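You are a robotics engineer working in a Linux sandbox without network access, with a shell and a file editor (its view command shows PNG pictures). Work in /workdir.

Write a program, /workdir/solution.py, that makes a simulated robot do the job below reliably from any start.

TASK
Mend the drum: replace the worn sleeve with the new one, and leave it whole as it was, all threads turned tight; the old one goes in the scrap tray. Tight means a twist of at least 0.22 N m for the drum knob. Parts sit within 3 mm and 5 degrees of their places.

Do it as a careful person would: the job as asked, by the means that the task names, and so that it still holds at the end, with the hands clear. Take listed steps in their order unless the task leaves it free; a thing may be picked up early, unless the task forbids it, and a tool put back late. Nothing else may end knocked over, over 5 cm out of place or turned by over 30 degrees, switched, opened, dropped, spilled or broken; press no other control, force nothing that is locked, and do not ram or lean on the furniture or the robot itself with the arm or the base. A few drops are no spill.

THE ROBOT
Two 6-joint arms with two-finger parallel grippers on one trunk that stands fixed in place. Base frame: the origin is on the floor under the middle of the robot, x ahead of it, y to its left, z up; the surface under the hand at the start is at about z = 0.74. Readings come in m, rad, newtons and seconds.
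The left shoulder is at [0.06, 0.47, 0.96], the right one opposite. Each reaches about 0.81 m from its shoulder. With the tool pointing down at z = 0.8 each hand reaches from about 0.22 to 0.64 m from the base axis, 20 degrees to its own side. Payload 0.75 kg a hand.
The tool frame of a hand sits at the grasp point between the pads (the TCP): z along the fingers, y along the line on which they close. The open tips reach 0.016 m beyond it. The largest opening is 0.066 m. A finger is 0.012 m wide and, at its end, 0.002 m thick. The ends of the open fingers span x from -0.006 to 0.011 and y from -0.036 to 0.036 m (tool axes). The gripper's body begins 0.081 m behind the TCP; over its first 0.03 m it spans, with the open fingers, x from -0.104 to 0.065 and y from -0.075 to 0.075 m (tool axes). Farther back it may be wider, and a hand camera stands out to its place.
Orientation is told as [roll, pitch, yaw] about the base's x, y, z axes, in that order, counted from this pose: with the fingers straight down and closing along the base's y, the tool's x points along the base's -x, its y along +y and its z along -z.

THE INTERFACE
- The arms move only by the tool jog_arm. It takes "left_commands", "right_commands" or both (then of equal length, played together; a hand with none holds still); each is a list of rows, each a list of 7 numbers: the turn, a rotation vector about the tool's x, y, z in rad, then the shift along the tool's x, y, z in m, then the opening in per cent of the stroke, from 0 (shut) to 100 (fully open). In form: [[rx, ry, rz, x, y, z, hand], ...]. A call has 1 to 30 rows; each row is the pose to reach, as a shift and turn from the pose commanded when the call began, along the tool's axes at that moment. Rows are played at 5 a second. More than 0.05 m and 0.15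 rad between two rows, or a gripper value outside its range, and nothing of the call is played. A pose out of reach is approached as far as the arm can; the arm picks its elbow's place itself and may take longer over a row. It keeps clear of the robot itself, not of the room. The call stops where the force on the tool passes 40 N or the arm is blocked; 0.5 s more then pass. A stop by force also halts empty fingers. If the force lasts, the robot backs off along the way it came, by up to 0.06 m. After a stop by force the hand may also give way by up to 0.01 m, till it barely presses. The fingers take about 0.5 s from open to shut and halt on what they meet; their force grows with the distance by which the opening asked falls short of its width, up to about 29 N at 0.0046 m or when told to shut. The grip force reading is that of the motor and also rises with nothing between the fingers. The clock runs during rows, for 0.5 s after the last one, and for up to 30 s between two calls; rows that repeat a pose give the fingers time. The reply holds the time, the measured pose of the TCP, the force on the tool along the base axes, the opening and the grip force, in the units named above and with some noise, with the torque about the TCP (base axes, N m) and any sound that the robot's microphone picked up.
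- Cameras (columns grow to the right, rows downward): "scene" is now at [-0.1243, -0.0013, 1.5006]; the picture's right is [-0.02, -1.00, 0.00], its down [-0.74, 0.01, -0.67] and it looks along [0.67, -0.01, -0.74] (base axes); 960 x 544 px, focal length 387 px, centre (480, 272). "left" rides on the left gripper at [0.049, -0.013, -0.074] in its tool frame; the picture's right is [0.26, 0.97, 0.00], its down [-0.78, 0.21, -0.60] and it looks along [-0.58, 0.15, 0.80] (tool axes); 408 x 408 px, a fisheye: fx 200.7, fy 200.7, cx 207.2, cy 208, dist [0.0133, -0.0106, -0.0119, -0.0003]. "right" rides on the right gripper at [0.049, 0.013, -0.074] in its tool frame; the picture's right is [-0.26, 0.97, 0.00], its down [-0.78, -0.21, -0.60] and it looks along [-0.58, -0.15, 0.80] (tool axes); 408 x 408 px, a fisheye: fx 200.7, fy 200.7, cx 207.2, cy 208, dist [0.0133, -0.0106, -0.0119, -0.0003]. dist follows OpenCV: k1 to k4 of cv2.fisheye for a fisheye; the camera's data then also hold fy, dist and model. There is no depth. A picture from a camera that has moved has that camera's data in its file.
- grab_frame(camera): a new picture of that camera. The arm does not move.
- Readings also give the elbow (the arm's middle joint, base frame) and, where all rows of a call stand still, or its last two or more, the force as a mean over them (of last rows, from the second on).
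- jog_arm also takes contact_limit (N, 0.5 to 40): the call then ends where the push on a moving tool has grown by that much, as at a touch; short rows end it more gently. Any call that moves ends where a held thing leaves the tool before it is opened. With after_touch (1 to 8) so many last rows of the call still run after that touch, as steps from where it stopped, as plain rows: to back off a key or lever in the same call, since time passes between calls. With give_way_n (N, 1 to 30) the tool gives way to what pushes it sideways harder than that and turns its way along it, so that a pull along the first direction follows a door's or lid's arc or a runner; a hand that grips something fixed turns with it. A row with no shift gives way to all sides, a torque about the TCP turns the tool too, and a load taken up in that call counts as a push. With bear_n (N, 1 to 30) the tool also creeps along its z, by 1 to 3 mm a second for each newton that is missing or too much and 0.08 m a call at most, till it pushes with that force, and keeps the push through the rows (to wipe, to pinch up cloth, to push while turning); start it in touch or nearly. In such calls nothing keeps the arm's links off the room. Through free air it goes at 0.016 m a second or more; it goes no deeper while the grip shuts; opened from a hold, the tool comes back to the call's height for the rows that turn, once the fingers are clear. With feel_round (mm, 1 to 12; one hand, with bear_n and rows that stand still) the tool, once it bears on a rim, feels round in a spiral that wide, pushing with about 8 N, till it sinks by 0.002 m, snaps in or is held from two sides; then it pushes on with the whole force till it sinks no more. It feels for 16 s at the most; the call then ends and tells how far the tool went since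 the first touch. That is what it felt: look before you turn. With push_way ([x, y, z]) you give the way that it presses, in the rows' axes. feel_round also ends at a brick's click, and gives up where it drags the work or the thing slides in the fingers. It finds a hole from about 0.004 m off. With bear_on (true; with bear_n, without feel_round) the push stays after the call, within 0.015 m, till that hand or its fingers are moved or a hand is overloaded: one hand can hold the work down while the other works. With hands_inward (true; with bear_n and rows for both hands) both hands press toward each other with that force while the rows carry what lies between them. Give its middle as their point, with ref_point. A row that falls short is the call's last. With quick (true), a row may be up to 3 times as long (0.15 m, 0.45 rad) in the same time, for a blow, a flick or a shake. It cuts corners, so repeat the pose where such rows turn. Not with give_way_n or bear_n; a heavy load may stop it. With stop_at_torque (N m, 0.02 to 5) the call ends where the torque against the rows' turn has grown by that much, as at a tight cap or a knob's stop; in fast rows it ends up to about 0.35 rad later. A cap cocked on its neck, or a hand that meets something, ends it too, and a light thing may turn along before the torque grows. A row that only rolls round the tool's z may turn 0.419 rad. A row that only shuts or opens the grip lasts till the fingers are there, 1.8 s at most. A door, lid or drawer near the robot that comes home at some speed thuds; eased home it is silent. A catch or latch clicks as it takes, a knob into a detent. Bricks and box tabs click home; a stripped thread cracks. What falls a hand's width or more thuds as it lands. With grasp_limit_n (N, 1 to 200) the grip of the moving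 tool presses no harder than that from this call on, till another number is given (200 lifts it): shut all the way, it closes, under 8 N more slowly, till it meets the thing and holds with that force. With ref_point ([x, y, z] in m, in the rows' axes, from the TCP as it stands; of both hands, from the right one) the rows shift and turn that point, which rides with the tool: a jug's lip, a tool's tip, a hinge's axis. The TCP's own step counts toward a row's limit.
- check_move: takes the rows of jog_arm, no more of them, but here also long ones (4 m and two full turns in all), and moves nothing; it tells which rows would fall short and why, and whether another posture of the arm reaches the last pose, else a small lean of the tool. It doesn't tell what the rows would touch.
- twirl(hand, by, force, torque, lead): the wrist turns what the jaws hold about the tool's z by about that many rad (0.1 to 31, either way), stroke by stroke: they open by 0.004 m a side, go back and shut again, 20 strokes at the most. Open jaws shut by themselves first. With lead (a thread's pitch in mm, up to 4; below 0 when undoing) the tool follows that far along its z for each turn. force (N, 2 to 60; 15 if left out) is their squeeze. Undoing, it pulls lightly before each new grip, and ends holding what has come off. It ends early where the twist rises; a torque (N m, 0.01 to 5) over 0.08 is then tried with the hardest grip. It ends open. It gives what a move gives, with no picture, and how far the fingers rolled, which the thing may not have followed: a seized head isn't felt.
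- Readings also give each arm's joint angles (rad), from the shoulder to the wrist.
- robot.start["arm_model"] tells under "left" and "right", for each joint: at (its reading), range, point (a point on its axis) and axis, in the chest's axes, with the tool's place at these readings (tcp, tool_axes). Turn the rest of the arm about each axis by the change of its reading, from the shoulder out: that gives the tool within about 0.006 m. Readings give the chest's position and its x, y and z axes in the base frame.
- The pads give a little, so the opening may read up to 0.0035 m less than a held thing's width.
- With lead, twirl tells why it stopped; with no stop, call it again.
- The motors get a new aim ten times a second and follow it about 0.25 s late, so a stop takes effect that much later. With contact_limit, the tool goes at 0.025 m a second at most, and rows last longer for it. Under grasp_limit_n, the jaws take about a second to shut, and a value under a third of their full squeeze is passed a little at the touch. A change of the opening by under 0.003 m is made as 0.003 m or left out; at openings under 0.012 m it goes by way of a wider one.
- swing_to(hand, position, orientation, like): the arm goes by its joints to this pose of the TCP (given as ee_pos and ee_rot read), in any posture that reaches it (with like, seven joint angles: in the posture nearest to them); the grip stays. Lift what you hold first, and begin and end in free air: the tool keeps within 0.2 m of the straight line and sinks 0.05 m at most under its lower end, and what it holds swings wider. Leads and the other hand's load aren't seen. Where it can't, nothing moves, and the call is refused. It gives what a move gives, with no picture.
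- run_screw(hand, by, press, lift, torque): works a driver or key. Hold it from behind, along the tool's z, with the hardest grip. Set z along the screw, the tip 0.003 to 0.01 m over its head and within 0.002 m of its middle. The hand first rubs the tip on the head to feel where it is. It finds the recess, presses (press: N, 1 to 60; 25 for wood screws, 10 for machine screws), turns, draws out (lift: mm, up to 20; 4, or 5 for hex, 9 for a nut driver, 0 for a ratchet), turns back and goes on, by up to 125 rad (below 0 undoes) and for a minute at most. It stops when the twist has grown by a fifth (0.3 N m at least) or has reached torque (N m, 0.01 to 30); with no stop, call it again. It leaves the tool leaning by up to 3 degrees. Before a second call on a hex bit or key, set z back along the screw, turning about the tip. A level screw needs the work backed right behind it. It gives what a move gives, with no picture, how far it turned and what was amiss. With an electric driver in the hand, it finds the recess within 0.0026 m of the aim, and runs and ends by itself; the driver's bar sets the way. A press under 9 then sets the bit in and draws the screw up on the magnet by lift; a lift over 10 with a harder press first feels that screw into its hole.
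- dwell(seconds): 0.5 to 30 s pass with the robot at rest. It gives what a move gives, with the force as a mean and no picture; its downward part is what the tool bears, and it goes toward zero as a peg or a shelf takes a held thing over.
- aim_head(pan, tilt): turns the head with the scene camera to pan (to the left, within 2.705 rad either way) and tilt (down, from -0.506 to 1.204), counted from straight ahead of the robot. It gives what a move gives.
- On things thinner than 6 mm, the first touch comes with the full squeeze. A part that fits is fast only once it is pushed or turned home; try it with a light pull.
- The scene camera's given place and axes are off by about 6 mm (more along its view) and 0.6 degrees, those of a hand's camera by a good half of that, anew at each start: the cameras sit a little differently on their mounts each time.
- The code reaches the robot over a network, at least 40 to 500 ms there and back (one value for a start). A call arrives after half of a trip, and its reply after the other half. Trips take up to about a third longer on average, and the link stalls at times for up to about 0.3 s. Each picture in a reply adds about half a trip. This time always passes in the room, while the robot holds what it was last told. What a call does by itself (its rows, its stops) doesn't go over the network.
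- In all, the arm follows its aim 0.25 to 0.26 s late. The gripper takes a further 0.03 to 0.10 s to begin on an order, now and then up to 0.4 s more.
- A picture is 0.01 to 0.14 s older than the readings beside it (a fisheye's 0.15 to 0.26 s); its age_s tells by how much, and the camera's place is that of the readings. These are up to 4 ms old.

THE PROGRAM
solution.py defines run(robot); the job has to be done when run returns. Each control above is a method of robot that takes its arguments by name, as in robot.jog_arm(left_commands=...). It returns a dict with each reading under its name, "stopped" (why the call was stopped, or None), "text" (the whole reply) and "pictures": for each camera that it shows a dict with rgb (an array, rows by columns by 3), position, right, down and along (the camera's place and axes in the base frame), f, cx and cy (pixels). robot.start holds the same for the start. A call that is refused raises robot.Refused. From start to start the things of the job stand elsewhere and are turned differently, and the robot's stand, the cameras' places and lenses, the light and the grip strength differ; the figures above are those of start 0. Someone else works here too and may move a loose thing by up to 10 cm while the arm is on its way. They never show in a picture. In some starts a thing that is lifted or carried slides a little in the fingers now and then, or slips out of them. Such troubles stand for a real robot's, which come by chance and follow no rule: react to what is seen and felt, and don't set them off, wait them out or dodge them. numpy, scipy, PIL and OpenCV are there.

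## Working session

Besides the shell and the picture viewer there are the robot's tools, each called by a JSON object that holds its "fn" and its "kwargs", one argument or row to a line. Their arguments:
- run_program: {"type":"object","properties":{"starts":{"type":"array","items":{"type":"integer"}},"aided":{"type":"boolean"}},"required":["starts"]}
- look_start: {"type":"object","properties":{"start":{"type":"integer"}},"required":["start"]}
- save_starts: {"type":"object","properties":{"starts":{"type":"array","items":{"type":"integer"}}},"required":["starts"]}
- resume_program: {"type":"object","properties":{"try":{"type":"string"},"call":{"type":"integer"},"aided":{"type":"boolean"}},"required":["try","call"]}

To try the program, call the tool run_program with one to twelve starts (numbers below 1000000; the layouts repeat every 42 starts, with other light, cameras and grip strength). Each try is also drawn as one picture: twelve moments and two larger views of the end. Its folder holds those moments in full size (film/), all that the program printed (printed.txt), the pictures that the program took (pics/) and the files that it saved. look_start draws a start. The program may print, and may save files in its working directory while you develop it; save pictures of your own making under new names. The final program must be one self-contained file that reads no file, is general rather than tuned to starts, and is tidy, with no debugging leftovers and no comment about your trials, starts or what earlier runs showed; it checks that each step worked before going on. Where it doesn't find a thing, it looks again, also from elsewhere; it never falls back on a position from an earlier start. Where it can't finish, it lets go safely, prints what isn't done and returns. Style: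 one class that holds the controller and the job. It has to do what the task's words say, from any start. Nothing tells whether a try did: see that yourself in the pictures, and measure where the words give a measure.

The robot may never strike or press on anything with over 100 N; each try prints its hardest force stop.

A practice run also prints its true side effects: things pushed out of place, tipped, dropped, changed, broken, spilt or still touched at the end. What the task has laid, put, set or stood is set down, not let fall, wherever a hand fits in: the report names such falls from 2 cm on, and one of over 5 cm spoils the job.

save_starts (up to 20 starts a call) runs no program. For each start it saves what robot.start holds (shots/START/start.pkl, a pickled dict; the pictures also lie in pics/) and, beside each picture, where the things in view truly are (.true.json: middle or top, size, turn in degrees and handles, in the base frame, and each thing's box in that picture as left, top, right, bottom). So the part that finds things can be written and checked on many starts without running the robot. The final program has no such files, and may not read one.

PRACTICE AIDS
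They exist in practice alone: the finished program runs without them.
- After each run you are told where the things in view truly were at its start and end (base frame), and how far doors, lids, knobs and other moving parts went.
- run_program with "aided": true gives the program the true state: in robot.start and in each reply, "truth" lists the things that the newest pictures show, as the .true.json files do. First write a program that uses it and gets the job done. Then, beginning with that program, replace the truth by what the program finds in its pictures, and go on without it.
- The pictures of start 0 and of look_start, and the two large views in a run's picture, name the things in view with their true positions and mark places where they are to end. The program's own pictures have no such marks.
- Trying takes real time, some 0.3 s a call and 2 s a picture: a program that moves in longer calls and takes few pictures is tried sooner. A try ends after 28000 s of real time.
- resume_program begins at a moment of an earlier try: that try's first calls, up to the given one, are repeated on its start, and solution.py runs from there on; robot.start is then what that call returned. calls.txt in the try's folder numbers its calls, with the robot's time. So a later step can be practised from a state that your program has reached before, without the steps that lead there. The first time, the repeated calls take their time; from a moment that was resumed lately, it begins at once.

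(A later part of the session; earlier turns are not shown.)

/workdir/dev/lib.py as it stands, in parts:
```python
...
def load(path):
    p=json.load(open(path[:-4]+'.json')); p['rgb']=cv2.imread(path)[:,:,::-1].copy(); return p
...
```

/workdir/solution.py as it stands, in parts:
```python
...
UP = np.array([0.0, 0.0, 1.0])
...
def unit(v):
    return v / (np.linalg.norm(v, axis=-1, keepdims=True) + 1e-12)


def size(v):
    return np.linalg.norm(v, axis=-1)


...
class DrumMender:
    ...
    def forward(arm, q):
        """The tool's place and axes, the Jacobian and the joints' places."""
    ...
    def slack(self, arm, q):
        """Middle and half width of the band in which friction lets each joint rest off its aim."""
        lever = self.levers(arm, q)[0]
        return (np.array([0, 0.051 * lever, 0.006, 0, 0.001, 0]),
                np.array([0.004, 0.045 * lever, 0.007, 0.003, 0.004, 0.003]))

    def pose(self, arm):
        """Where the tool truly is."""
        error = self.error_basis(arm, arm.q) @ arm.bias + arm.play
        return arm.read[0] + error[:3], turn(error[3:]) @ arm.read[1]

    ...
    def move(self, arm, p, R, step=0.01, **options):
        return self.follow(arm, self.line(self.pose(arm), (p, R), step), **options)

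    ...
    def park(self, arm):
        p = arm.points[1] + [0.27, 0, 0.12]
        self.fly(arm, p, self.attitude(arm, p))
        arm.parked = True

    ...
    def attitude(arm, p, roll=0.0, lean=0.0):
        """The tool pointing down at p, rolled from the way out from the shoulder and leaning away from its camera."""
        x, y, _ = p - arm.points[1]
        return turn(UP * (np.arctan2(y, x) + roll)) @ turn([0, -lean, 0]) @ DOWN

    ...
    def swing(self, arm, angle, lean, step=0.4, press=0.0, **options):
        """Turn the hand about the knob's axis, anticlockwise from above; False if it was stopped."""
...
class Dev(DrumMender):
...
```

```bash
cd /workdir && kill -- -$(cat /tmp/bash_jobs.1000/8f3c85d30146/pid); grep -v "pic.* post " runs/009_start0/notes.txt | cut -c1-170 | sed -n '1,200p' | grep -v "^ " | head -120
```

```text
1 t0 mount [ 0.576 -0.451  1.252 -1.967  1.143 -0.249] 1.0
3 t4 mount [-1.061 -1.339 -0.082 -2.514 -0.025  2.872] 1.0
7 t10   pic3 m0.83 scrap tray [ 476.3 -160.2  764. ] q0.94 true [0.486, -0.165, 0.764] -88.0 0
7 t10   pic3 m0.83 new sleeve [476.4 286.5 769. ] q0.58 true [0.487, 0.281, 0.769] -104.0 0
14 t28   pic6 m0.54 knob [344.7  99.1 882.5] q0.98 true [0.355, 0.092, 0.88] -106.0 0
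16 t29   pic7 m0.52 knob [343.4  98.1 881.9] q0.97 true [0.355, 0.092, 0.88] -106.0 0
19 t32   pic8 m0.30 knob [343.1  98.6 882.6] q0.96 true [0.355, 0.092, 0.88] -106.0 0
23 t39 crack [342.7  98.5 892. ] [ 0.5 -0.4] roll -1.687 w 0.0353 Fz 20.6 Tz -0.14
27 t46   pic9 m0.27 knob [343.   97.1 883.5] q0.94 true [0.355, 0.092, 0.881] 156.0 0
36 t58   pic10 m0.36 knob [343.7  96.8 885.1] q0.97 true [0.355, 0.092, 0.882] 35.0 0
45 t71   pic11 m0.34 knob [343.6  96.5 885.3] q0.94 true [0.355, 0.092, 0.883] -85.0 0
56 t85   pic12 m0.34 knob [344.2  96.4 887.2] q0.94 true [0.356, 0.092, 0.884] 155.0 0
64 t97   pic13 m0.38 knob [344.4  96.  887.8] q0.94 true [0.356, 0.091, 0.885] 35.0 0
71 t108   pic14 m0.33 knob [344.4  96.  888.5] q0.94 true [0.356, 0.091, 0.886] -85.0 0
82 t122   pic15 m0.35 knob [344.5  95.1 890.2] q0.94 true [0.356, 0.091, 0.887] 155.0 0
89 t133   pic16 m0.35 knob [344.7  95.4 891.2] q0.95 true [0.356, 0.091, 0.888] 35.0 0
98 t145   pic17 m0.36 knob [345.2  95.6 891.9] q0.95 true [0.356, 0.091, 0.889] -85.0 0
105 t156 pull 6.75 6.3 [345.5  94.6 909.7] [ 0.  -0.4] roll 2.593 w 0.0353 Fz -5.3 Tz 0.06
107 t157   pic18 m0.51 knob [344.1  95.2 903.1] q0.88 true [0.357, 0.092, 0.901] 155.0 1 held [-1.   0.1 11.5] [-0.3 -0.2]
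110 t164   pic19 m0.46 knob [292.6 222.2 783.3] q0.81 true [0.306, 0.218, 0.781] 47.0 1 held [-1.   0.1 11.4] [-0.   0.2]
111 t166 down [294.3 225.6 774.7] [ 0.3 -0.2] roll 0.596 w 0.0353 Fz 19.6 Tz 0.01 load-post [-48.3 128.5 763.3]
114 t169   pic20 m0.56 knob [295.7 225.  761.5] q0.87 true [0.309, 0.222, 0.761] 47.0 0
114 t169 PLAN flange mat left 0.0 [0.395 0.229 0.755]
124 t182 gripped flange [343.2  92.6 876.3] [ 0.2 -0.1] roll -0.002 w 0.0525 Fz 7.8 Tz -0.1
126 t184   pic24 m0.46 flange [341.8  94.2 897.4] q1.00 true [0.355, 0.091, 0.897] -106.0 0 held [ 1.4  0.1 11.9] [ 0.5 -0.5]
128 t188   pic25 m0.38 flange [394.2 231.  776.8] q0.98 true [0.408, 0.228, 0.775] -88.0 1 held [ 1.6  0.1 11.5] [ 0.2 -0. ]
129 t190 down [396.3 227.8 768.2] [-0.1  0.2] roll 0.007 w 0.0525 Fz 15.1 Tz 0.11 load-post [ 52.7 134.1 756.6]
132 t193   pic26 m0.52 flange [394.5 228.4 755. ] q1.00 true [0.409, 0.226, 0.755] -88.0 0
132 t193 PLAN blue sleeve mat left 0.0 [0.479 0.133 0.769]
142 t205 gripped blue sleeve [343.8  93.8 849.3] [-0.2  0. ] roll 0.005 w 0.05 Fz 3.0 Tz -0.01
144 t208   pic30 m0.48 blue sleeve [344.   95.1 913.3] q0.74 true [0.357, 0.092, 0.913] -105.0 0 held [1.  0.2 9.9] [-0.1  0.2]
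146 t212   pic31 m0.16 blue sleeve [477.8 135.9 789.3] q0.74 true [0.491, 0.133, 0.788] -91.0 1 held [ 0.9  0.3 10. ] [-0.2  0.1]
147 t213 down [479.3 133.4 779.9] [0.3 0.1] roll 0.003 w 0.05 Fz 11.1 Tz 0.11 load-post [136.5  39.3 770. ]
150 t216   pic32 m0.48 blue sleeve [478.7 134.1 769. ] q0.80 true [0.492, 0.131, 0.769] -91.0 0
150 t216 PLAN worn sleeve tray left 0.0 [ 0.286 -0.036  0.769]
161 t230 gripped worn sleeve [344.5  93.7 813.9] [ 0.2 -0.3] roll 0.004 w 0.0497 Fz -1.2 Tz 0.08
163 t234   pic36 m0.50 worn sleeve [343.8  95.4 913.6] q0.79 true [0.357, 0.092, 0.913] -105.0 0 held [ 1.3  0.3 12.9] [-0.4  0.2]
165 t238   pic37 m0.32 worn sleeve [283.8 -37.5 788.6] q0.75 true [0.297, -0.041, 0.787] -118.0 0 held [ 1.4  0.2 12.8] [-0.6  0.3]
166 t240 down [286.2 -38.  782.1] [ 0.5 -0.4] roll -0.003 w 0.0497 Fz 8.2 Tz 0.01 load-post [ -56.4 -131.7  769.3]
169 t243   pic38 m0.32 worn sleeve [285.7 -35.9 769. ] q0.92 true [0.298, -0.04, 0.769] -119.0 0
169 t243 PLAN worn sleeve tray right 0.0 None
174 t257   pic39 m0.50 worn sleeve [285.5 -34.3 769. ] q0.82 true [0.298, -0.04, 0.769] -119.0 0
176 t258   pic40 m0.48 worn sleeve [285.5 -34.  769. ] q0.94 true [0.298, -0.04, 0.769] -119.0 0
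179 t261   pic41 m0.44 worn sleeve [285.9 -34.  769. ] q0.74 true [0.298, -0.04, 0.769] -119.0 0
181 t264 gripped worn sleeve [289.  -32.7 780.4] [-0.1  0.1] roll -0.897 w 0.0493 Fz 3.3 Tz 0.05
183 t265   pic42 m0.46 worn sleeve [287.  -32.9 789.9] q0.77 true [0.299, -0.039, 0.79] -119.0 0 held [ 2.5 -0.3 10.8] [-0.2 -0.2]
185 t270   pic43 m0.14 worn sleeve [ 478.  -162.3  864.2] q0.81 true [0.489, -0.167, 0.864] -93.0 1 held [ 2.2 -0.4 11.3] [-0.  -0.2]
185 t270   pic43 m0.14 scrap tray [ 473.5 -160.5  764. ] q0.82 true [0.486, -0.165, 0.764] -88.0 0
187 t275 down [ 474.8 -159.4  783. ] [ 0.2 -0.5] roll -0.004 w 0.0493 Fz 8.9 Tz 0.0 load-post [ 131.  -256.1  771.8]
190 t278   pic44 m0.01 worn sleeve [ 472.5 -161.3  773. ] q0.86 true [0.484, -0.166, 0.773] -93.0 0
190 t278 PLAN new sleeve post left 0.0 None
194 t288   pic45 m0.51 new sleeve [473.3 286.3 769. ] q0.89 true [0.487, 0.281, 0.769] -104.0 0
196 t290   pic46 m0.60 new sleeve [473.2 286.3 769. ] q0.76 true [0.487, 0.281, 0.769] -104.0 0
199 t292   pic47 m0.36 new sleeve [473.3 286.  769. ] q0.75 true [0.487, 0.281, 0.769] -104.0 0
201 t295 gripped new sleeve [475.8 285.4 779.3] [0.1 0.2] roll -0.006 w 0.049 Fz 3.4 Tz 0.02
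203 t296   pic48 m0.33 new sleeve [475.3 285.5 790.1] q0.71 true [0.489, 0.281, 0.79] -103.0 0 held [ 2.3  0.3 10. ] [-0.1  0.4]
205 t301   pic49 m0.43 new sleeve [342.3  92.7 915.4] q0.70 true [0.355, 0.09, 0.913] -132.0 0 held [ 2.3  0.3 10.1] [-0.3  0.3]
207 t303   pic50 m0.34 new sleeve [342.7  95.3 880.7] q0.74 true [0.356, 0.092, 0.88] -132.0 0 held [ 2.3  0.3 10.1] [-0.3  0.4]
212 t308 over [342.6  92.2 891.7] [ 0.5 -0. ] roll -0.001 w 0.049 Fz -7.9 Tz 0.07 load-post [ -0.8  -0.6 881.7]
213 t309 peck [344.   92.5 881.3] [ 0.5 -0. ] roll 0.003 w 0.049 Fz 6.7 Tz -0.02 load-post [  0.6  -0.3 871.3]
214 t313 seat [344.6  93.1 811. ] [ 0.6 -0. ] roll 0.000 w 0.0497 Fz 9.2 Tz -0.05 load-post [  1.2   0.3 800.9]
216 t317 PLAN blue sleeve post left 0.0 None
218 t320   pic51 m0.55 blue sleeve [479.1 135.9 769. ] q0.89 true [0.492, 0.131, 0.769] -91.0 0
220 t322   pic52 m0.52 blue sleeve [479.2 136.  769. ] q0.77 true [0.492, 0.131, 0.769] -91.0 0
223 t324   pic53 m0.36 blue sleeve [479.  135.8 769. ] q0.73 true [0.492, 0.131, 0.769] -91.0 0
225 t327 gripped blue sleeve [480.8 135.3 780.7] [0.  0.2] roll -0.004 w 0.0493 Fz 3.5 Tz 0.01
227 t329   pic54 m0.32 blue sleeve [484.7 132.9 797.3] q0.79 true [0.498, 0.128, 0.797] -92.0 1 held [ 2.1  0.2 11.7] [0.1 0.6]
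229 t333   pic55 m0.50 blue sleeve [344.   93.4 915.7] q0.77 true [0.356, 0.09, 0.914] -106.0 1 held [ 2.1  0.2 11.7] [-0.1  0.4]
231 t334   pic56 m0.35 blue sleeve [343.4  94.8 882.9] q0.75 true [0.356, 0.091, 0.882] -105.0 0 held [ 2.1  0.3 11.8] [-0.4  0.3]
236 t340 over [342.9  92.6 892. ] [ 0.4 -0.1] roll 0.001 w 0.049 Fz 0.9 Tz -0.03 load-post [ -0.4  -0.7 880.2]
237 t341 peck [344.4  93.6 884. ] [ 0.6 -0.3] roll -0.006 w 0.049 Fz 7.5 Tz 0.0 load-post [  1.1   0.3 872.2]
238 t343 seat [344.2  92.6 850.8] [ 0.8 -0.3] roll -0.004 w 0.0497 Fz 8.9 Tz -0.05 load-post [  1.   -0.8 839. ]
240 t346 PLAN flange post left 0.0 None
242 t350   pic57 m0.57 flange [394.9 229.8 755. ] q1.00 true [0.409, 0.226, 0.755] -88.0 0
244 t351   pic58 m0.52 flange [395. 230. 755.] q1.00 true [0.409, 0.226, 0.755] -88.0 0
247 t354   pic59 m0.47 flange [394.6 230.2 755. ] q1.00 true [0.409, 0.226, 0.755] -88.0 0
249 t356 gripped flange [396.7 228.6 767.4] [ 0.1 -0. ] roll -0.001 w 0.0525 Fz 6.3 Tz -0.03
251 t358   pic60 m0.39 flange [393.2 231.  773.1] q0.98 true [0.407, 0.226, 0.773] -88.0 0 held [ 2.9  0.1 11.8] [0.1 0.1]
253 t362   pic61 m0.49 flange [340.6  93.5 898.3] q1.00 true [0.354, 0.09, 0.896] -105.0 0 held [ 2.5  0.1 12.3] [ 0.8 -0.9]
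255 t363   pic62 m0.38 flange [342.8  95.1 890.1] q0.97 true [0.356, 0.091, 0.888] -105.0 1 held [ 2.6  0.1 12.3] [ 0.7 -0.7]
255 t363 over [344.5  92.9 902.3] [-1.1  0.2] roll 0.002 w 0.0525 Fz -2.8 Tz -0.05 load-post [  0.3   0.1 890.1]
256 t365 peck [345.3  93.8 891.4] [-1.3  0.1] roll -0.003 w 0.0525 Fz 5.1 Tz -0.04 load-post [  1.1   1.  879.2]
257 t366 seat [346.3  92.2 882.4] [-0.6 -0.6] roll -0.002 w 0.0514 Fz 20.0 Tz -0.08 load-post [  2.2  -0.8 870.1]
258 t368 seat [346.3  92.1 882.5] [-0.5 -0.5] roll -0.002 w 0.0514 Fz 15.8 Tz -0.03 load-post [  2.2  -0.9 870.2]
259 t369 seat [346.3  92.1 882.5] [-0.5 -0.5] roll -0.002 w 0.0514 Fz 18.0 Tz -0.03 load-post [  2.2  -0.9 870.2]
259 t369 Traceback (most recent call last):
LookupError: the flange does not go down
```

```bash
cd /workdir && grep -E "over|peck|seat|pull|crack" runs/009_start1/notes.txt | cut -c1-150; head -40 runs/009_start10/notes.txt | cut -c1-330 | tail -33; head -30 runs/009_start10/calls.txt | cut -c1-200 | tail -12
```

```text
25 t37 crack [306.2 271.3 893.4] [ 1.  -0.1] roll -1.694 w 0.0352 Fz 19.6 Tz -0.06
98 t141 pull 6.85 4.3 [308.6 269.9 908.8] [-0.1  0.3] roll 2.602 w 0.0352 Fz -11.0 Tz 0.01
179 t243 over [311.2 266.2 890.3] [-0.5 -0.6] roll 0.003 w 0.0495 Fz -1.4 Tz -0.1 load-post [  0.1   0.2 880.4]
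180 t244 peck [311.5 265.5 880.7] [-0.4 -0.4] roll -0.007 w 0.0495 Fz 7.3 Tz -0.01 load-post [  0.3  -0.3 870.8]
181 t248 seat [311.6 264.9 812.2] [-0.  -0.6] roll 0.000 w 0.05 Fz 27.1 Tz -0.04 load-post [  0.5  -1.1 802.3]
198 t267 over [310.6 266.6 889.6] [0.3 0.3] roll 0.001 w 0.0495 Fz 6.4 Tz -0.11 load-post [  0.4   0.1 881.3]
199 t268 peck [310.1 266.8 878.9] [0.3 0.3] roll 0.000 w 0.0495 Fz 5.8 Tz -0.11 load-post [ -0.1   0.3 870.6]
200 t270 seat [311.  265.5 847.7] [ 0.6 -0.2] roll -0.003 w 0.0503 Fz 16.5 Tz -0.11 load-post [  0.8  -1.1 839.4]
228 t298 over [312.4 265.8 902.5] [-0.4 -0. ] roll -0.005 w 0.0515 Fz -7.2 Tz 0.0 load-post [  0.6   0.3 889.7]
229 t299 peck [311.8 264.1 892.2] [-0.4 -0.4] roll 0.009 w 0.0515 Fz 7.2 Tz -0.06 load-post [  0.1  -1.4 879.4]
230 t300 seat [313.1 263.9 883.1] [ 0.4 -0.8] roll -0.007 w 0.0515 Fz 29.3 Tz -0.07 load-post [  1.5  -1.7 870.2]
231 t301 seat [313.1 263.9 882.9] [ 0.4 -0.8] roll -0.005 w 0.0515 Fz 26.8 Tz -0.09 load-post [  1.6  -1.7 870. ]
232 t302 seat [313.2 263.9 882.9] [ 0.4 -0.9] roll -0.004 w 0.0515 Fz 27.1 Tz -0.11 load-post [  1.7  -1.7 870. ]
16 t28   pic7 m0.33 post [496.6  81.8 760. ] q0.69 true [0.499, 0.081, 0.816] -67.0 0
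16 t28   pic7 m0.33 knob [494.6  81.6 882.7] q0.92 true [0.499, 0.081, 0.88] -67.0 0
19 t30   pic8 m0.33 post [496.5  82.6 760. ] q0.69 true [0.499, 0.081, 0.816] -67.0 0
19 t30   pic8 m0.33 knob [494.6  82.2 883.4] q0.89 true [0.499, 0.081, 0.88] -67.0 0
26 t38 crack [494.   82.6 894.2] [ 6.4 -6.6] roll -0.145 w 0.0353 Fz 6.3 Tz -0.07
29 t44 HEARD stopped in row 4 (left hand): the force on the tool passed its limit at 40 N (the readings are from after the stop); the commanded pose is now the measured one ['stopped in row 4 (left hand): the force on the tool passed its limit at 40 N (the readings are from after the stop); the commanded pose is now the measured
30 t44   pic9 m0.32 post [495.2  83.2 760. ] q0.75 true [0.499, 0.081, 0.816] -67.0 0
30 t44   pic9 m0.32 knob [495.4  83.9 882.6] q0.86 true [0.499, 0.081, 0.88] 21.0 0
32 t46 HEARD stopped in row 3 (left hand): the force on the tool passed its limit at 40 N (the readings are from after the stop); the commanded pose is now the measured one ['stopped in row 3 (left hand): the force on the tool passed its limit at 40 N (the readings are from after the stop); the commanded pose is now the measured
34 t48 HEARD stopped in row 1 (left hand): the force on the tool passed its limit at 40 N (the readings are from after the stop); the commanded pose is now the measured one ['stopped in row 1 (left hand): the force on the tool passed its limit at 40 N (the readings are from after the stop); the commanded pose is now the measured
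36 t50 HEARD stopped in row 1 (left hand): the force on the tool passed its limit at 40 N (the readings are from after the stop); the commanded pose is now the measured one ['stopped in row 1 (left hand): the force on the tool passed its limit at 40 N (the readings are from after the stop); the commanded pose is now the measured
41 t58   pic10 m0.21 post [495.3  83.7 760. ] q0.74 true [0.498, 0.081, 0.816] -66.0 0
41 t58   pic10 m0.21 knob [493.7  84.1 883.1] q0.90 true [0.498, 0.081, 0.88] 21.0 0
51 t72 HEARD stopped in row 4 (left hand): the force on the tool passed its limit at 40 N (the readings are from after the stop); the commanded pose is now the measured one ['stopped in row 4 (left hand): the force on the tool passed its limit at 40 N (the readings are from after the stop); the commanded pose is now the measured
52 t72   pic11 m0.33 post [495.1  82.8 760. ] q0.65 true [0.499, 0.081, 0.816] -67.0 0
52 t72   pic11 m0.33 knob [494.9  84.1 884.2] q0.85 true [0.499, 0.081, 0.881] 142.0 0
55 t75 HEARD stopped in row 1 (left hand): the force on the tool passed its limit at 40 N (the readings are from after the stop); the commanded pose is now the measured one ['stopped in row 1 (left hand): the force on the tool passed its limit at 40 N (the readings are from after the stop); the commanded pose is now the measured
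63 t85   pic12 m0.21 post [496.7  83.8 760. ] q0.75 true [0.499, 0.081, 0.816] -67.0 0
63 t85   pic12 m0.21 knob [495.5  84.2 883.6] q0.87 true [0.499, 0.081, 0.881] 142.0 0
66 t88 HEARD stopped in row 1 (left hand): the force on the tool passed its limit at 40 N (the readings are from after the stop); the commanded pose is now the measured one ['stopped in row 1 (left hand): the force on the tool passed its limit at 40 N (the readings are from after the stop); the commanded pose is now the measured
74 t104   pic13 m0.20 post [496.7  83.9 760. ] q0.72 true [0.499, 0.082, 0.816] -67.0 0
74 t104   pic13 m0.20 knob [495.4  84.5 884.2] q0.87 true [0.499, 0.082, 0.881] -98.0 0
80 t114 HEARD stopped in row 4 (left hand): the force on the tool passed its limit at 40 N (the readings are from after the stop); the commanded pose is now the measured one ['stopped in row 4 (left hand): the force on the tool passed its limit at 40 N (the readings are from after the stop); the commanded pose is now the measure
81 t114   pic14 m0.32 post [495.2  83.5 760. ] q0.76 true [0.499, 0.082, 0.816] -67.0 0
81 t114   pic14 m0.32 knob [495.4  84.5 884.5] q0.88 true [0.499, 0.082, 0.882] 22.0 0
84 t118 HEARD stopped in row 1 (left hand): the force on the tool passed its limit at 40 N (the readings are from after the stop); the commanded pose is now the measured one ['stopped in row 1 (left hand): the force on the tool passed its limit at 40 N (the readings are from after the stop); the commanded pose is now the measure
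86 t120 HEARD stopped in row 1 (left hand): the force on the tool passed its limit at 40 N (the readings are from after the stop); the commanded pose is now the measured one ['stopped in row 1 (left hand): the force on the tool passed its limit at 40 N (the readings are from after the stop); the commanded pose is now the measure
91 t125 HEARD stopped in row 2 (left hand): the force on the tool passed its limit at 40 N (the readings are from after the stop); the commanded pose is now the measured one ['stopped in row 2 (left hand): the force on the tool passed its limit at 40 N (the readings are from after the stop); the commanded pose is now the measure
92 t125   pic15 m0.32 post [495.6  82.7 760. ] q0.60 true [0.499, 0.082, 0.816] -67.0 0
92 t125   pic15 m0.32 knob [495.7  84.  886. ] q0.81 true [0.499, 0.082, 0.882] 22.0 0
102 t138   pic16 m0.16 post [496.6  84.4 760. ] q0.78 true [0.499, 0.081, 0.816] -67.0 0
102 t138   pic16 m0.16 knob [495.5  84.7 884.3] q0.81 true [0.499, 0.081, 0.882] 28.0 0
112 t151 HEARD stopped in row 4 (left hand): the force on the tool passed its limit at 40 N (the readings are from after the stop); the commanded pose is now the measured one ['stopped in row 4 (left hand): the force on the tool passed its limit at 40 N (the readings are from after the stop); the commanded pose is now the measur
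19 29.6 s grab_frame
20 31.0 s jog_arm
21 31.8 s jog_arm
22 32.6 s jog_arm
23 33.5 s jog_arm
24 35.0 s jog_arm
25 36.4 s jog_arm
26 38.3 s jog_arm
27 41.7 s jog_arm
28 42.6 s jog_arm
29 43.9 s jog_arm
30 44.0 s grab_frame
```

```bash
cd /workdir && cat src/[0-9]_*.py > solution.py && cat >> solution.py <<'E'
def run(robot):
    s=Dev(robot)
    for a in s.arms: s.park(a)
    for a in s.arms:
        o=[]; way=unit(np.array([1,-.5*np.sign(a.points[1][1]),0]))
        for d in (.48,.52,.55,.565,.575,.585,.595,.585,.575,.565,.55,.52):
            p=a.points[1]+way*np.sqrt(d*d-.26**2)+UP*.06
            ok=s.move(a,p,s.attitude(a,p),step=.025); F=np.array(s.robot.last[a.name+'_wrist_force'])
            o.append(f"{size(s.forward(a,a.q)[3][4]-a.points[1])*1e3:.0f}:{F@way:.0f}/{F[2]:.0f}{'' if ok else '!'}")
        print(*o)
E
```

```text
(no output)
```

{"fn": "run_program", "kwargs": {
  "starts": [10,20,28,3],
  "aided": true
}}

```text
start 10: the program ran to its end; ended at 31 s after 26 calls; force stops 0; side effects: none; picture: runs/010_start10/film.png
truly, at the start (base frame, m): drum setting post middle [0.499, 0.081, 0.816], turned -67.0 degrees; wide steel flange middle [0.499, 0.081, 0.779], turned -67.0 degrees; new sleeve middle [0.458, 0.265, 0.769], turned -44.0 degrees; blue fine sleeve middle [0.499, 0.081, 0.839], turned -67.0 degrees; thick alloy flange middle [0.499, 0.081, 0.864], turned -67.0 degrees; drum knob middle [0.499, 0.081, 0.88], turned -67.0 degrees; worn sleeve middle [0.499, 0.081, 0.801], turned -67.0 degrees; scrap tray top [0.466, -0.14, 0.754], turned -92.0 degrees; scrap tray middle [0.466, -0.14, 0.764], turned -92.0 degrees; sanding drum parts board middle [0.413, 0.111, 0.745], turned -92.0 degrees; sanding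 drum leaflet middle [0.729, 0.024, 0.873], turned -92.0 degrees
truly, at the end (base frame, m): drum setting post middle [0.499, 0.081, 0.816], turned -67.0 degrees; wide steel flange middle [0.499, 0.081, 0.779], turned -67.0 degrees; new sleeve middle [0.458, 0.265, 0.769], turned -44.0 degrees; blue fine sleeve middle [0.499, 0.081, 0.839], turned -67.0 degrees; thick alloy flange middle [0.499, 0.081, 0.864], turned -67.0 degrees; drum knob middle [0.499, 0.081, 0.88], turned -67.0 degrees; worn sleeve middle [0.499, 0.081, 0.801], turned -67.0 degrees; scrap tray top [0.466, -0.14, 0.754], turned -92.0 degrees; scrap tray middle [0.466, -0.14, 0.764], turned -92.0 degrees; sanding drum parts board middle [0.413, 0.111, 0.745], turned -92.0 degrees; blue work t-shirt middle [0.712, 0.43, 0.784], its own corners (two of the hem, then the upper outer ends) [[0.618, 0.422, 0.743], [0.722, 0.448, 0.742], [0.631, 0.301, 0.752], [0.643, 0.489, 0.741]], the middle of its top edge [0.822, 0.398, 0.745], 12% lying open; sanding drum leaflet middle [0.729, 0.024, 0.873], turned -92.0 degrees
477:-16/-5 518:-20/-7 550:-23/-9 565:-26/-9 578:-29/-10 585:-29/-11 594:-33/-12 586:35/10 575:34/9 566:30/8 552:27/7 520:23/5
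482:-16/-7 519:-20/-7 548:-22/-8 564:-26/-8 576:-27/-11 583:-30/-11 594:-33/-12 587:33/10 576:24/5 568:30/8 551:27/7 521:22/6

start 20: the program ran to its end; ended at 31 s after 26 calls; force stops 0; side effects: none; picture: runs/010_start20/film.png
truly, at the start (base frame, m): drum setting post middle [0.438, 0.013, 0.816], turned -58.0 degrees; wide steel flange middle [0.438, 0.013, 0.779], turned -58.0 degrees; new sleeve middle [0.489, 0.385, 0.769], turned 28.0 degrees; blue fine sleeve middle [0.438, 0.013, 0.839], turned -58.0 degrees; thick alloy flange middle [0.438, 0.013, 0.864], turned -58.0 degrees; drum knob middle [0.438, 0.013, 0.88], turned -58.0 degrees; worn sleeve middle [0.438, 0.013, 0.801], turned -58.0 degrees; scrap tray top [0.488, -0.147, 0.754], turned -90.0 degrees; scrap tray middle [0.488, -0.147, 0.764], turned -90.0 degrees; sanding drum parts board middle [0.426, 0.103, 0.745], turned -90.0 degrees
truly, at the end (base frame, m): drum setting post middle [0.438, 0.013, 0.816], turned -58.0 degrees; wide steel flange middle [0.438, 0.013, 0.779], turned -58.0 degrees; new sleeve middle [0.489, 0.385, 0.769], turned 28.0 degrees; blue fine sleeve middle [0.438, 0.013, 0.839], turned -58.0 degrees; thick alloy flange middle [0.438, 0.013, 0.864], turned -58.0 degrees; drum knob middle [0.438, 0.013, 0.88], turned -58.0 degrees; worn sleeve middle [0.438, 0.013, 0.801], turned -58.0 degrees; scrap tray top [0.488, -0.147, 0.754], turned -90.0 degrees; scrap tray middle [0.488, -0.147, 0.764], turned -90.0 degrees; sanding drum parts board middle [0.426, 0.103, 0.745], turned -90.0 degrees; blue work t-shirt middle [0.762, 0.379, 0.784], its own corners (two of the hem, then the upper outer ends) [[0.668, 0.371, 0.743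], [0.772, 0.397, 0.742], [0.681, 0.25, 0.752], [0.693, 0.439, 0.741]], the middle of its top edge [0.872, 0.347, 0.745], 12% lying open; sanding drum leaflet middle [0.776, -0.047, 0.873], turned -86.0 degrees
477:-14/-5 521:-18/-7 551:-22/-8 566:-24/-9 575:-27/-10 585:-29/-10 594:-31/-12 586:33/9 574:29/8 565:20/2 551:26/7 520:22/6
480:-16/-6 518:-20/-8 549:-23/-10 564:-25/-10 576:-28/-11 584:-31/-12 596:-33/-12 586:34/10 575:30/8 566:30/8 550:26/8 521:22/6

start 28: the program ran to its end; ended at 34 s after 26 calls; force stops 0; side effects: none; picture: runs/010_start28/film.png
truly, at the start (base frame, m): drum setting post middle [0.446, 0.021, 0.816], turned -121.0 degrees; wide steel flange middle [0.446, 0.021, 0.779], turned -121.0 degrees; new sleeve middle [0.512, 0.213, 0.769], turned -13.0 degrees; blue fine sleeve middle [0.446, 0.021, 0.839], turned -121.0 degrees; thick alloy flange middle [0.446, 0.021, 0.864], turned -121.0 degrees; drum knob middle [0.446, 0.021, 0.88], turned -121.0 degrees; worn sleeve middle [0.446, 0.021, 0.801], turned -121.0 degrees; scrap tray top [0.486, -0.141, 0.754], turned -89.0 degrees; sanding drum parts board middle [0.421, 0.108, 0.745], turned -89.0 degrees; scrap tray middle [0.486, -0.141, 0.764], turned -89.0 degrees
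truly, at the end (base frame, m): drum setting post middle [0.446, 0.021, 0.816], turned -121.0 degrees; wide steel flange middle [0.446, 0.021, 0.779], turned -121.0 degrees; new sleeve middle [0.512, 0.213, 0.769], turned -13.0 degrees; blue fine sleeve middle [0.446, 0.021, 0.839], turned -121.0 degrees; thick alloy flange middle [0.446, 0.021, 0.864], turned -121.0 degrees; drum knob middle [0.446, 0.021, 0.88], turned -121.0 degrees; worn sleeve middle [0.446, 0.021, 0.801], turned -121.0 degrees; scrap tray top [0.486, -0.141, 0.754], turned -89.0 degrees; scrap tray middle [0.486, -0.141, 0.764], turned -89.0 degrees; sanding drum parts board middle [0.421, 0.108, 0.745], turned -89.0 degrees; sanding drum leaflet middle [0.774, -0.119, 0.873], turned -89.0 degrees; blue work t-shirt middle [0.762, 0.38, 0.784], its own corners (two of the hem, then the upper outer ends) [[0.668, 0.372, 0.743], [0.772, 0.398, 0.742], [0.681, 0.251, 0.752], [0.693, 0.439, 0.741]], the middle of its top edge [0.872, 0.348, 0.745], 12% lying open
478:-16/-6 518:-18/-8 549:-22/-10 566:-17/-5 575:-27/-10 584:-30/-11 595:-31/-11 586:33/10 574:30/9 566:28/8 550:26/8 521:23/6
480:-18/-6 520:-21/-8 550:-24/-10 565:-28/-11 575:-29/-11 585:-34/-12 595:-34/-12 586:36/11 575:34/9 566:31/9 550:27/8 520:24/6

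start 3: the program ran to its end; ended at 40 s after 26 calls; force stops 0; side effects: none; picture: runs/010_start3/film.png
truly, at the start (base frame, m): drum setting post middle [0.394, -0.072, 0.816], turned -137.0 degrees; wide steel flange middle [0.394, -0.072, 0.779], turned -137.0 degrees; new sleeve middle [0.409, 0.084, 0.769], turned 117.0 degrees; blue fine sleeve middle [0.394, -0.072, 0.839], turned -137.0 degrees; thick alloy flange middle [0.394, -0.072, 0.864], turned -137.0 degrees; drum knob middle [0.394, -0.072, 0.88], turned -137.0 degrees; worn sleeve middle [0.394, -0.072, 0.801], turned -137.0 degrees; scrap tray top [0.468, -0.267, 0.754], turned -90.0 degrees; sanding drum parts board middle [0.408, -0.017, 0.745], turned -90.0 degrees; scrap tray middle [0.468, -0.267, 0.764], turned -90.0 degrees
truly, at the end (base frame, m): drum setting post middle [0.394, -0.072, 0.816], turned -137.0 degrees; wide steel flange middle [0.394, -0.072, 0.779], turned -137.0 degrees; new sleeve middle [0.409, 0.084, 0.769], turned 117.0 degrees; blue fine sleeve middle [0.394, -0.072, 0.839], turned -137.0 degrees; thick alloy flange middle [0.394, -0.072, 0.864], turned -137.0 degrees; drum knob middle [0.394, -0.072, 0.88], turned -137.0 degrees; worn sleeve middle [0.394, -0.072, 0.801], turned -137.0 degrees; scrap tray top [0.468, -0.267, 0.754], turned -90.0 degrees; scrap tray middle [0.468, -0.267, 0.764], turned -90.0 degrees; sanding drum parts board middle [0.408, -0.017, 0.745], turned -90.0 degrees; blue work t-shirt middle [0.762, 0.329, 0.784], its own corners (two of the hem, then the upper outer ends) [[0.668, 0.321, 0.743], [0.772, 0.347, 0.742], [0.681, 0.2, 0.752], [0.693, 0.389, 0.741]], the middle of its top edge [0.872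, 0.297, 0.745], 12% lying open; sanding drum leaflet middle [0.757, -0.077, 0.873], turned -78.0 degrees
479:-15/-4 520:-18/-6 550:-21/-8 565:-23/-9 575:-25/-9 585:-27/-11 594:-29/-10 585:30/10 575:30/8 566:27/7 550:24/6 520:20/5
478:-16/-5 520:-20/-8 551:-24/-9 564:-27/-11 574:-30/-11 584:-31/-12 594:-34/-13 585:35/10 575:33/10 566:31/8 551:27/8 522:23/5
```

```bash
cd /workdir && cat src/[0-9]_*.py > solution.py && cat >> solution.py <<'E'
def run(robot):
    s=Dev(robot); a=s.arms[0]; s.park(a); p=np.array([.5,.3,1.0]); R=s.attitude(a,p)
    def probe(tag):
        o=[]
        for dz in (-.02,0):
            s.move(a,p+UP*dz,R,free=False); o.append(((s.pose(a)[0]-p-UP*dz)*1e3).round(1))
        print(tag,*o)
    def heal():
        for k in range(4): s.move(a,p+.02,R); s.move(a,p,R)
    heal(); probe('plain')
    for dz in (.02,-.02):
        heal(); s.move(a,p+UP*dz,R); s.move(a,p,R,free=False); old=a.aim.copy(); q=a.q.copy()
        ok=s.swing(a,1,0,.1,stop_at_torque=.02) and s.swing(a,-1,0,.4,stop_at_torque=.02); print(ok,s.robot.last['stopped'],(a.q-q)*1e3,(a.q-old)*1e3); probe('torque')
        heal(); s.move(a,p+UP*dz,R); s.move(a,p,R,free=False); q=a.q.copy()
        ok=s.move(a,p+[.03*np.sign(dz),0,dz],R,contact_limit=1); print(ok,s.robot.last['stopped'],(a.q-q)*1e3); probe('contact')
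E
```

```text
(no output)
```

{"fn": "run_program", "kwargs": {
  "starts": [10],
  "aided": true
}}

```text
start 10: the program ran to its end; ended at 107 s after 66 calls; force stops 0; side effects: none; picture: runs/011_start10/film.png
truly, at the start (base frame, m): drum setting post middle [0.499, 0.081, 0.816], turned -67.0 degrees; wide steel flange middle [0.499, 0.081, 0.779], turned -67.0 degrees; new sleeve middle [0.458, 0.265, 0.769], turned -44.0 degrees; blue fine sleeve middle [0.499, 0.081, 0.839], turned -67.0 degrees; thick alloy flange middle [0.499, 0.081, 0.864], turned -67.0 degrees; drum knob middle [0.499, 0.081, 0.88], turned -67.0 degrees; worn sleeve middle [0.499, 0.081, 0.801], turned -67.0 degrees; scrap tray top [0.466, -0.14, 0.754], turned -92.0 degrees; scrap tray middle [0.466, -0.14, 0.764], turned -92.0 degrees; sanding drum parts board middle [0.413, 0.111, 0.745], turned -92.0 degrees; sanding drum leaflet middle [0.729, 0.024, 0.873], turned -92.0 degrees
truly, at the end (base frame, m): drum setting post middle [0.499, 0.081, 0.816], turned -67.0 degrees; wide steel flange middle [0.499, 0.081, 0.779], turned -67.0 degrees; new sleeve middle [0.458, 0.265, 0.769], turned -44.0 degrees; blue fine sleeve middle [0.499, 0.081, 0.839], turned -67.0 degrees; thick alloy flange middle [0.499, 0.081, 0.864], turned -67.0 degrees; drum knob middle [0.499, 0.081, 0.88], turned -67.0 degrees; worn sleeve middle [0.499, 0.081, 0.801], turned -67.0 degrees; scrap tray top [0.466, -0.14, 0.754], turned -92.0 degrees; scrap tray middle [0.466, -0.14, 0.764], turned -92.0 degrees; sanding drum parts board middle [0.413, 0.111, 0.745], turned -92.0 degrees; blue work t-shirt middle [0.712, 0.43, 0.784], its own corners (two of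 the hem, then the upper outer ends) [[0.618, 0.422, 0.743], [0.722, 0.448, 0.742], [0.631, 0.301, 0.752], [0.643, 0.489, 0.741]], the middle of its top edge [0.822, 0.398, 0.745], 12% lying open; sanding drum leaflet middle [0.729, 0.024, 0.873], turned -92.0 degrees
plain [ 0.7  0.3 -1.9] [ 0.7 -1.6 -1.7]
True None [-3.788  4.855  6.032 -1.002 -4.878  3.269] [-2.351  6.433  0.002  0.001  2.401  4.605]
torque [ 0.8 -1.2  2.6] [ 0.8 -1.4 -0.6]
False stopped in row 1 (left hand): the force on the tool changed by as much as was asked; the commanded pose now lies on the row's line, as far along as the tool got [-0.758  3.894 -0.127  0.    -3.769 -0.75 ]
contact [-0.1 -2.3 -1.5] [-1.4  2.  -2.5]
True None [ 0.373 -1.898 -4.684 -0.02   2.579 -0.639] [ 2.469 44.261  0.968 -2.501  8.096  7.92 ]
torque [-0.2 -1.2  0.9] [ 0.2  0.1 -0.5]
False stopped in row 1 (left hand): the force on the tool changed by as much as was asked; the commanded pose now lies on the row's line, as far along as the tool got [ 0.458 -4.034 -1.011  0.003  3.044  0.471]
contact [ 1.3  1.1 -4.2] [-0.6 -2.4 -5.5]
```

```bash
cd /workdir && cat src/[0-9]_*.py > solution.py && cat >> solution.py <<'E'
def run(robot):
    s=Dev(robot); a=s.arms[0]; D=[]; rng=np.random.default_rng(0)
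    def heard(arm,r):
        if arm is a: D.append(dict(q=a.q,aim=a.aim,w=np.r_[r['left_wrist_force'],r['left_torque']],J=s.forward(a,a.q)[2],sag=s.slack(a,a.q)[0],stop=r['stopped'],d=size(s.forward(a,a.q)[3][4]-a.points[1])))
    s.heard=heard; s.park(s.arms[1])
    for c in ([.35,.3,1.0],[.45,.2,.98],[.53,.28,.98]):
        for k in range(16):
            p=c+rng.normal(size=3)*.01; s.move(a,p,s.attitude(a,p,rng.normal()*.1,rng.normal()*.03),step=.025,free=False)
    s.swing(a,.4,0,.4,stop_at_torque=.02)
    for k in range(3):
        for x in (.585,.52):
            p=np.array([x,.3,.98]); s.move(a,p,s.attitude(a,p),step=.03,free=False)
            if D[-1]['stop']: break
        if D[-1]['stop']: break
    for k in range(14):
        p=np.array([.48,.3,.98])+rng.normal(size=3)*.01; s.move(a,p,s.attitude(a,p),step=.004 if k==0 else .02,free=False)
    pickle.dump(D,open('D.pkl','wb'))
E
```

```text
(no output)
```

{"fn": "run_program", "kwargs": {
  "starts": [10],
  "aided": true
}}

```text
start 10: the program ran to its end; ended at 84 s after 70 calls; force stops 0; side effects: none; picture: runs/012_start10/film.png
truly, at the start (base frame, m): drum setting post middle [0.499, 0.081, 0.816], turned -67.0 degrees; wide steel flange middle [0.499, 0.081, 0.779], turned -67.0 degrees; new sleeve middle [0.458, 0.265, 0.769], turned -44.0 degrees; blue fine sleeve middle [0.499, 0.081, 0.839], turned -67.0 degrees; thick alloy flange middle [0.499, 0.081, 0.864], turned -67.0 degrees; drum knob middle [0.499, 0.081, 0.88], turned -67.0 degrees; worn sleeve middle [0.499, 0.081, 0.801], turned -67.0 degrees; scrap tray top [0.466, -0.14, 0.754], turned -92.0 degrees; scrap tray middle [0.466, -0.14, 0.764], turned -92.0 degrees; sanding drum parts board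 middle [0.413, 0.111, 0.745], turned -92.0 degrees; sanding drum leaflet middle [0.729, 0.024, 0.873], turned -92.0 degrees
truly, at the end (base frame, m): drum setting post middle [0.499, 0.081, 0.816], turned -67.0 degrees; wide steel flange middle [0.499, 0.081, 0.779], turned -67.0 degrees; new sleeve middle [0.458, 0.265, 0.769], turned -44.0 degrees; blue fine sleeve middle [0.499, 0.081, 0.839], turned -67.0 degrees; thick alloy flange middle [0.499, 0.081, 0.864], turned -67.0 degrees; drum knob middle [0.499, 0.081, 0.88], turned -67.0 degrees; worn sleeve middle [0.499, 0.081, 0.801], turned -67.0 degrees; scrap tray top [0.466, -0.14, 0.754], turned -92.0 degrees; sanding drum parts board middle [0.413, 0.111, 0.745], turned -92.0 degrees; blue work t-shirt middle [0.712, 0.43, 0.784], its own corners (two of the hem, then the upper outer ends) [[0.618, 0.422, 0.743], [0.722, 0.448, 0.742], [0.631, 0.301, 0.752], [0.643, 0.489, 0.741]], the middle of its top edge [0.822, 0.398, 0.745], 12% lying open; sanding drum leaflet middle [0.729, 0.024, 0.873], turned -92.0 degrees
```

```bash
cd /workdir && python - <<'E'
import pickle,numpy as np
np.set_printoptions(suppress=True,linewidth=200,precision=1)
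D=pickle.load(open('runs/012_start10/D.pkl','rb'))
T=np.array([d['J'].T@d['w'] for d in D]); Y=np.array([d['aim']-d['q']+d['sag'] for d in D])*1e3
n=next((i for i,d in enumerate(D) if d['stop']),len(D)); print(n,len(D))
K=[]
for j in range(6):
    k=np.polyfit(T[:n,j],Y[:n,j],1); K.append(k); print(j,'%.2f %.2f'%tuple(k),'res %.2f'%np.std(np.polyval(k,T[:n,j])-Y[:n,j]),'sd %.1f'%Y[:n,j].std())
K=np.array(K); Rz=Y-(T*K[:,0]+K[:,1])
for i in list(range(0,n,5))+list(range(n-1,min(n+8,len(D)))): print(i,'%.3f'%D[i]['d'],Y[i],Rz[i],(D[i]['stop'] or '')[30:70])
E
```

```text
69 69
0 -4.44 -1.54 res 3.41 sd 3.7
1 7.53 -14.40 res 16.71 sd 21.3
2 -1.83 -1.62 res 7.13 sd 12.8
3 -4.06 3.45 res 2.04 sd 2.1
4 1.02 -0.32 res 5.97 sd 7.3
5 -88.98 -1.33 res 4.02 sd 5.0
0 0.421 [ -6.3 -19.1   9.3   1.8 -10.5 -11.4] [-3.3 -3.7  1.4 -1.1 -7.  -7.5] 
5 0.409 [ -0.6  11.5 -12.7   1.2   6.9  -6.7] [ 0.3 19.3 -2.4 -2.3  4.8 -2.7] 
10 0.427 [ 2.6 10.6 -6.3  6.4 -0.1 -6.5] [ 2.9 17.   4.7  1.9 -2.6 -2.8] 
15 0.404 [ -3.1 -29.   13.8   7.3  -4.3  -2.3] [ -3.5 -13.1   6.5   3.   -1.1  -1. ] 
20 0.518 [ -6.9 -29.3  15.8   6.2 -14.5   0.9] [-4.4 -7.4  6.2  2.6 -9.9 -0.7] 
25 0.530 [  1.2  16.  -14.8  -0.6  10.4   1.9] [ 1.6 12.8 -1.4 -4.2  6.7  1.3] 
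30 0.516 [ -7.  -25.5  -0.8   2.5   7.6   1.5] [ -3.   -5.2 -10.8   0.3  13.    2.8] 
35 0.561 [  0.2 -22.9 -17.6   2.3   7.4  -6.5] [ -0.9 -38.7 -12.1  -1.8   8.1  -3.4] 
40 0.539 [  2.2 -32.1  12.9   1.6  -5.9   3.1] [  3.1 -13.4   3.1  -2.   -0.5   1.5] 
45 0.565 [ -5.3  17.  -12.7   6.2   6.3  -9.7] [-2.9  6.1  2.5  3.5  1.4 -4. ] 
50 0.538 [ -2.3 -31.4  13.5   6.   -4.1  -3.6] [-3.1 -4.1  2.4  1.7  1.3 -6.1] 
55 0.521 [  0.4 -30.8  14.3   3.   -8.5  -1.8] [ -0.8 -12.7   4.6  -1.8  -3.5  -2.3] 
60 0.514 [ -0.3 -25.8   6.1   2.   -3.2   3.9] [ 3.2 -4.5 -4.2 -0.3  1.7  5.8] 
65 0.520 [ 0.1 16.5 -8.6  3.   3.5 -1.5] [ 2.1 17.6  4.7 -0.3 -0.4 -1. ] 
68 0.512 [ -1.3  16.6 -13.3   1.1   3.6   5.8] [ 0.  15.4 -0.1 -2.7  0.1  9. ] 
```

```bash
cd /workdir && python - <<'E'
import pickle,numpy as np
np.set_printoptions(suppress=True,linewidth=200,precision=2)
D=pickle.load(open('runs/012_start10/D.pkl','rb'))
for d in D[32:44]: print((d['aim']-d['q']+d['sag'])*1e3,d['w'],d['J'].T@d['w'])
E
grep -c HEARD runs/009_start10/notes.txt; grep HEARD runs/009_start10/notes.txt | sed 's/.*\[//' | sed 's/row [0-9]*/row/' | sort | uniq -c
```

```text
[-3.68 14.91 -4.03  5.29 -6.43  0.57] [-21.8    8.8   -4.7    0.06  -0.1   -0.02] [ 0.03  2.07  6.46 -0.09  4.66 -0.02]
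[ -1.68 -28.86  12.72   3.65  -6.12   3.95] [ 25.1  -10.1    2.6    0.02   0.09  -0.01] [ 0.07 -1.13 -6.78  0.   -5.32 -0.01]
[ -3.46  22.2  -19.51   4.77   9.99  -8.04] [-24.3    9.    -7.2   -0.01  -0.32   0.04] [0.22 2.77 6.9  0.   4.89 0.04]
[  0.2  -22.91 -17.64   2.29   7.41  -6.46] [ 1.    0.8  -8.2  -0.14 -0.15  0.02] [-0.6   4.    2.13 -0.16 -0.34  0.02]
[ -4.3  -26.24   6.79   6.43  -4.3    6.03] [ 25.9  -11.6    5.3    0.11   0.25  -0.05] [ 0.3  -1.74 -6.85  0.08 -5.37 -0.05]
[ -0.95  21.72 -16.61   2.69   6.28   3.09] [-25.1    9.4   -7.3   -0.04  -0.32   0.  ] [0.38 2.62 6.8  0.06 5.   0.  ]
[  5.06 -28.96  13.21   2.67  -8.99  -6.56] [ 26.2  -10.9    4.3    0.17   0.28   0.06] [-0.46 -0.97 -6.74 -0.2  -5.33  0.06]
[ -1.75  19.89 -13.54   3.36  -0.31  -2.15] [-26.2    9.9   -7.2   -0.09  -0.35   0.05] [0.41 3.14 7.34 0.12 5.24 0.05]
[  2.24 -32.07  12.93   1.62  -5.86   3.11] [ 24.5  -10.     1.8    0.09   0.31  -0.03] [-0.14 -0.57 -6.28 -0.05 -4.97 -0.03]
[ -3.95 -24.75   2.98   6.21   1.18  -6.39] [ 24.5  -10.7    2.8    0.23   0.28   0.04] [ 0.34 -0.94 -6.67  0.04 -5.01  0.03]
[-3.27  8.89  0.55  4.47 -0.04  6.27] [-22.8    8.8   -6.7   -0.07  -0.3   -0.03] [-0.33  2.87  7.04 -0.17  4.55 -0.03]
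[  0.27 -30.28  12.3    6.16 -11.37  -6.24] [25.4  -9.6   3.1   0.24  0.26  0.02] [-0.32 -0.93 -6.68 -0.22 -5.12  0.01]
30
     30 'stopped in row (left hand): the force on the tool passed its limit at 40 N (the readings are from after the stop); the commanded pose is now the measured one']
```

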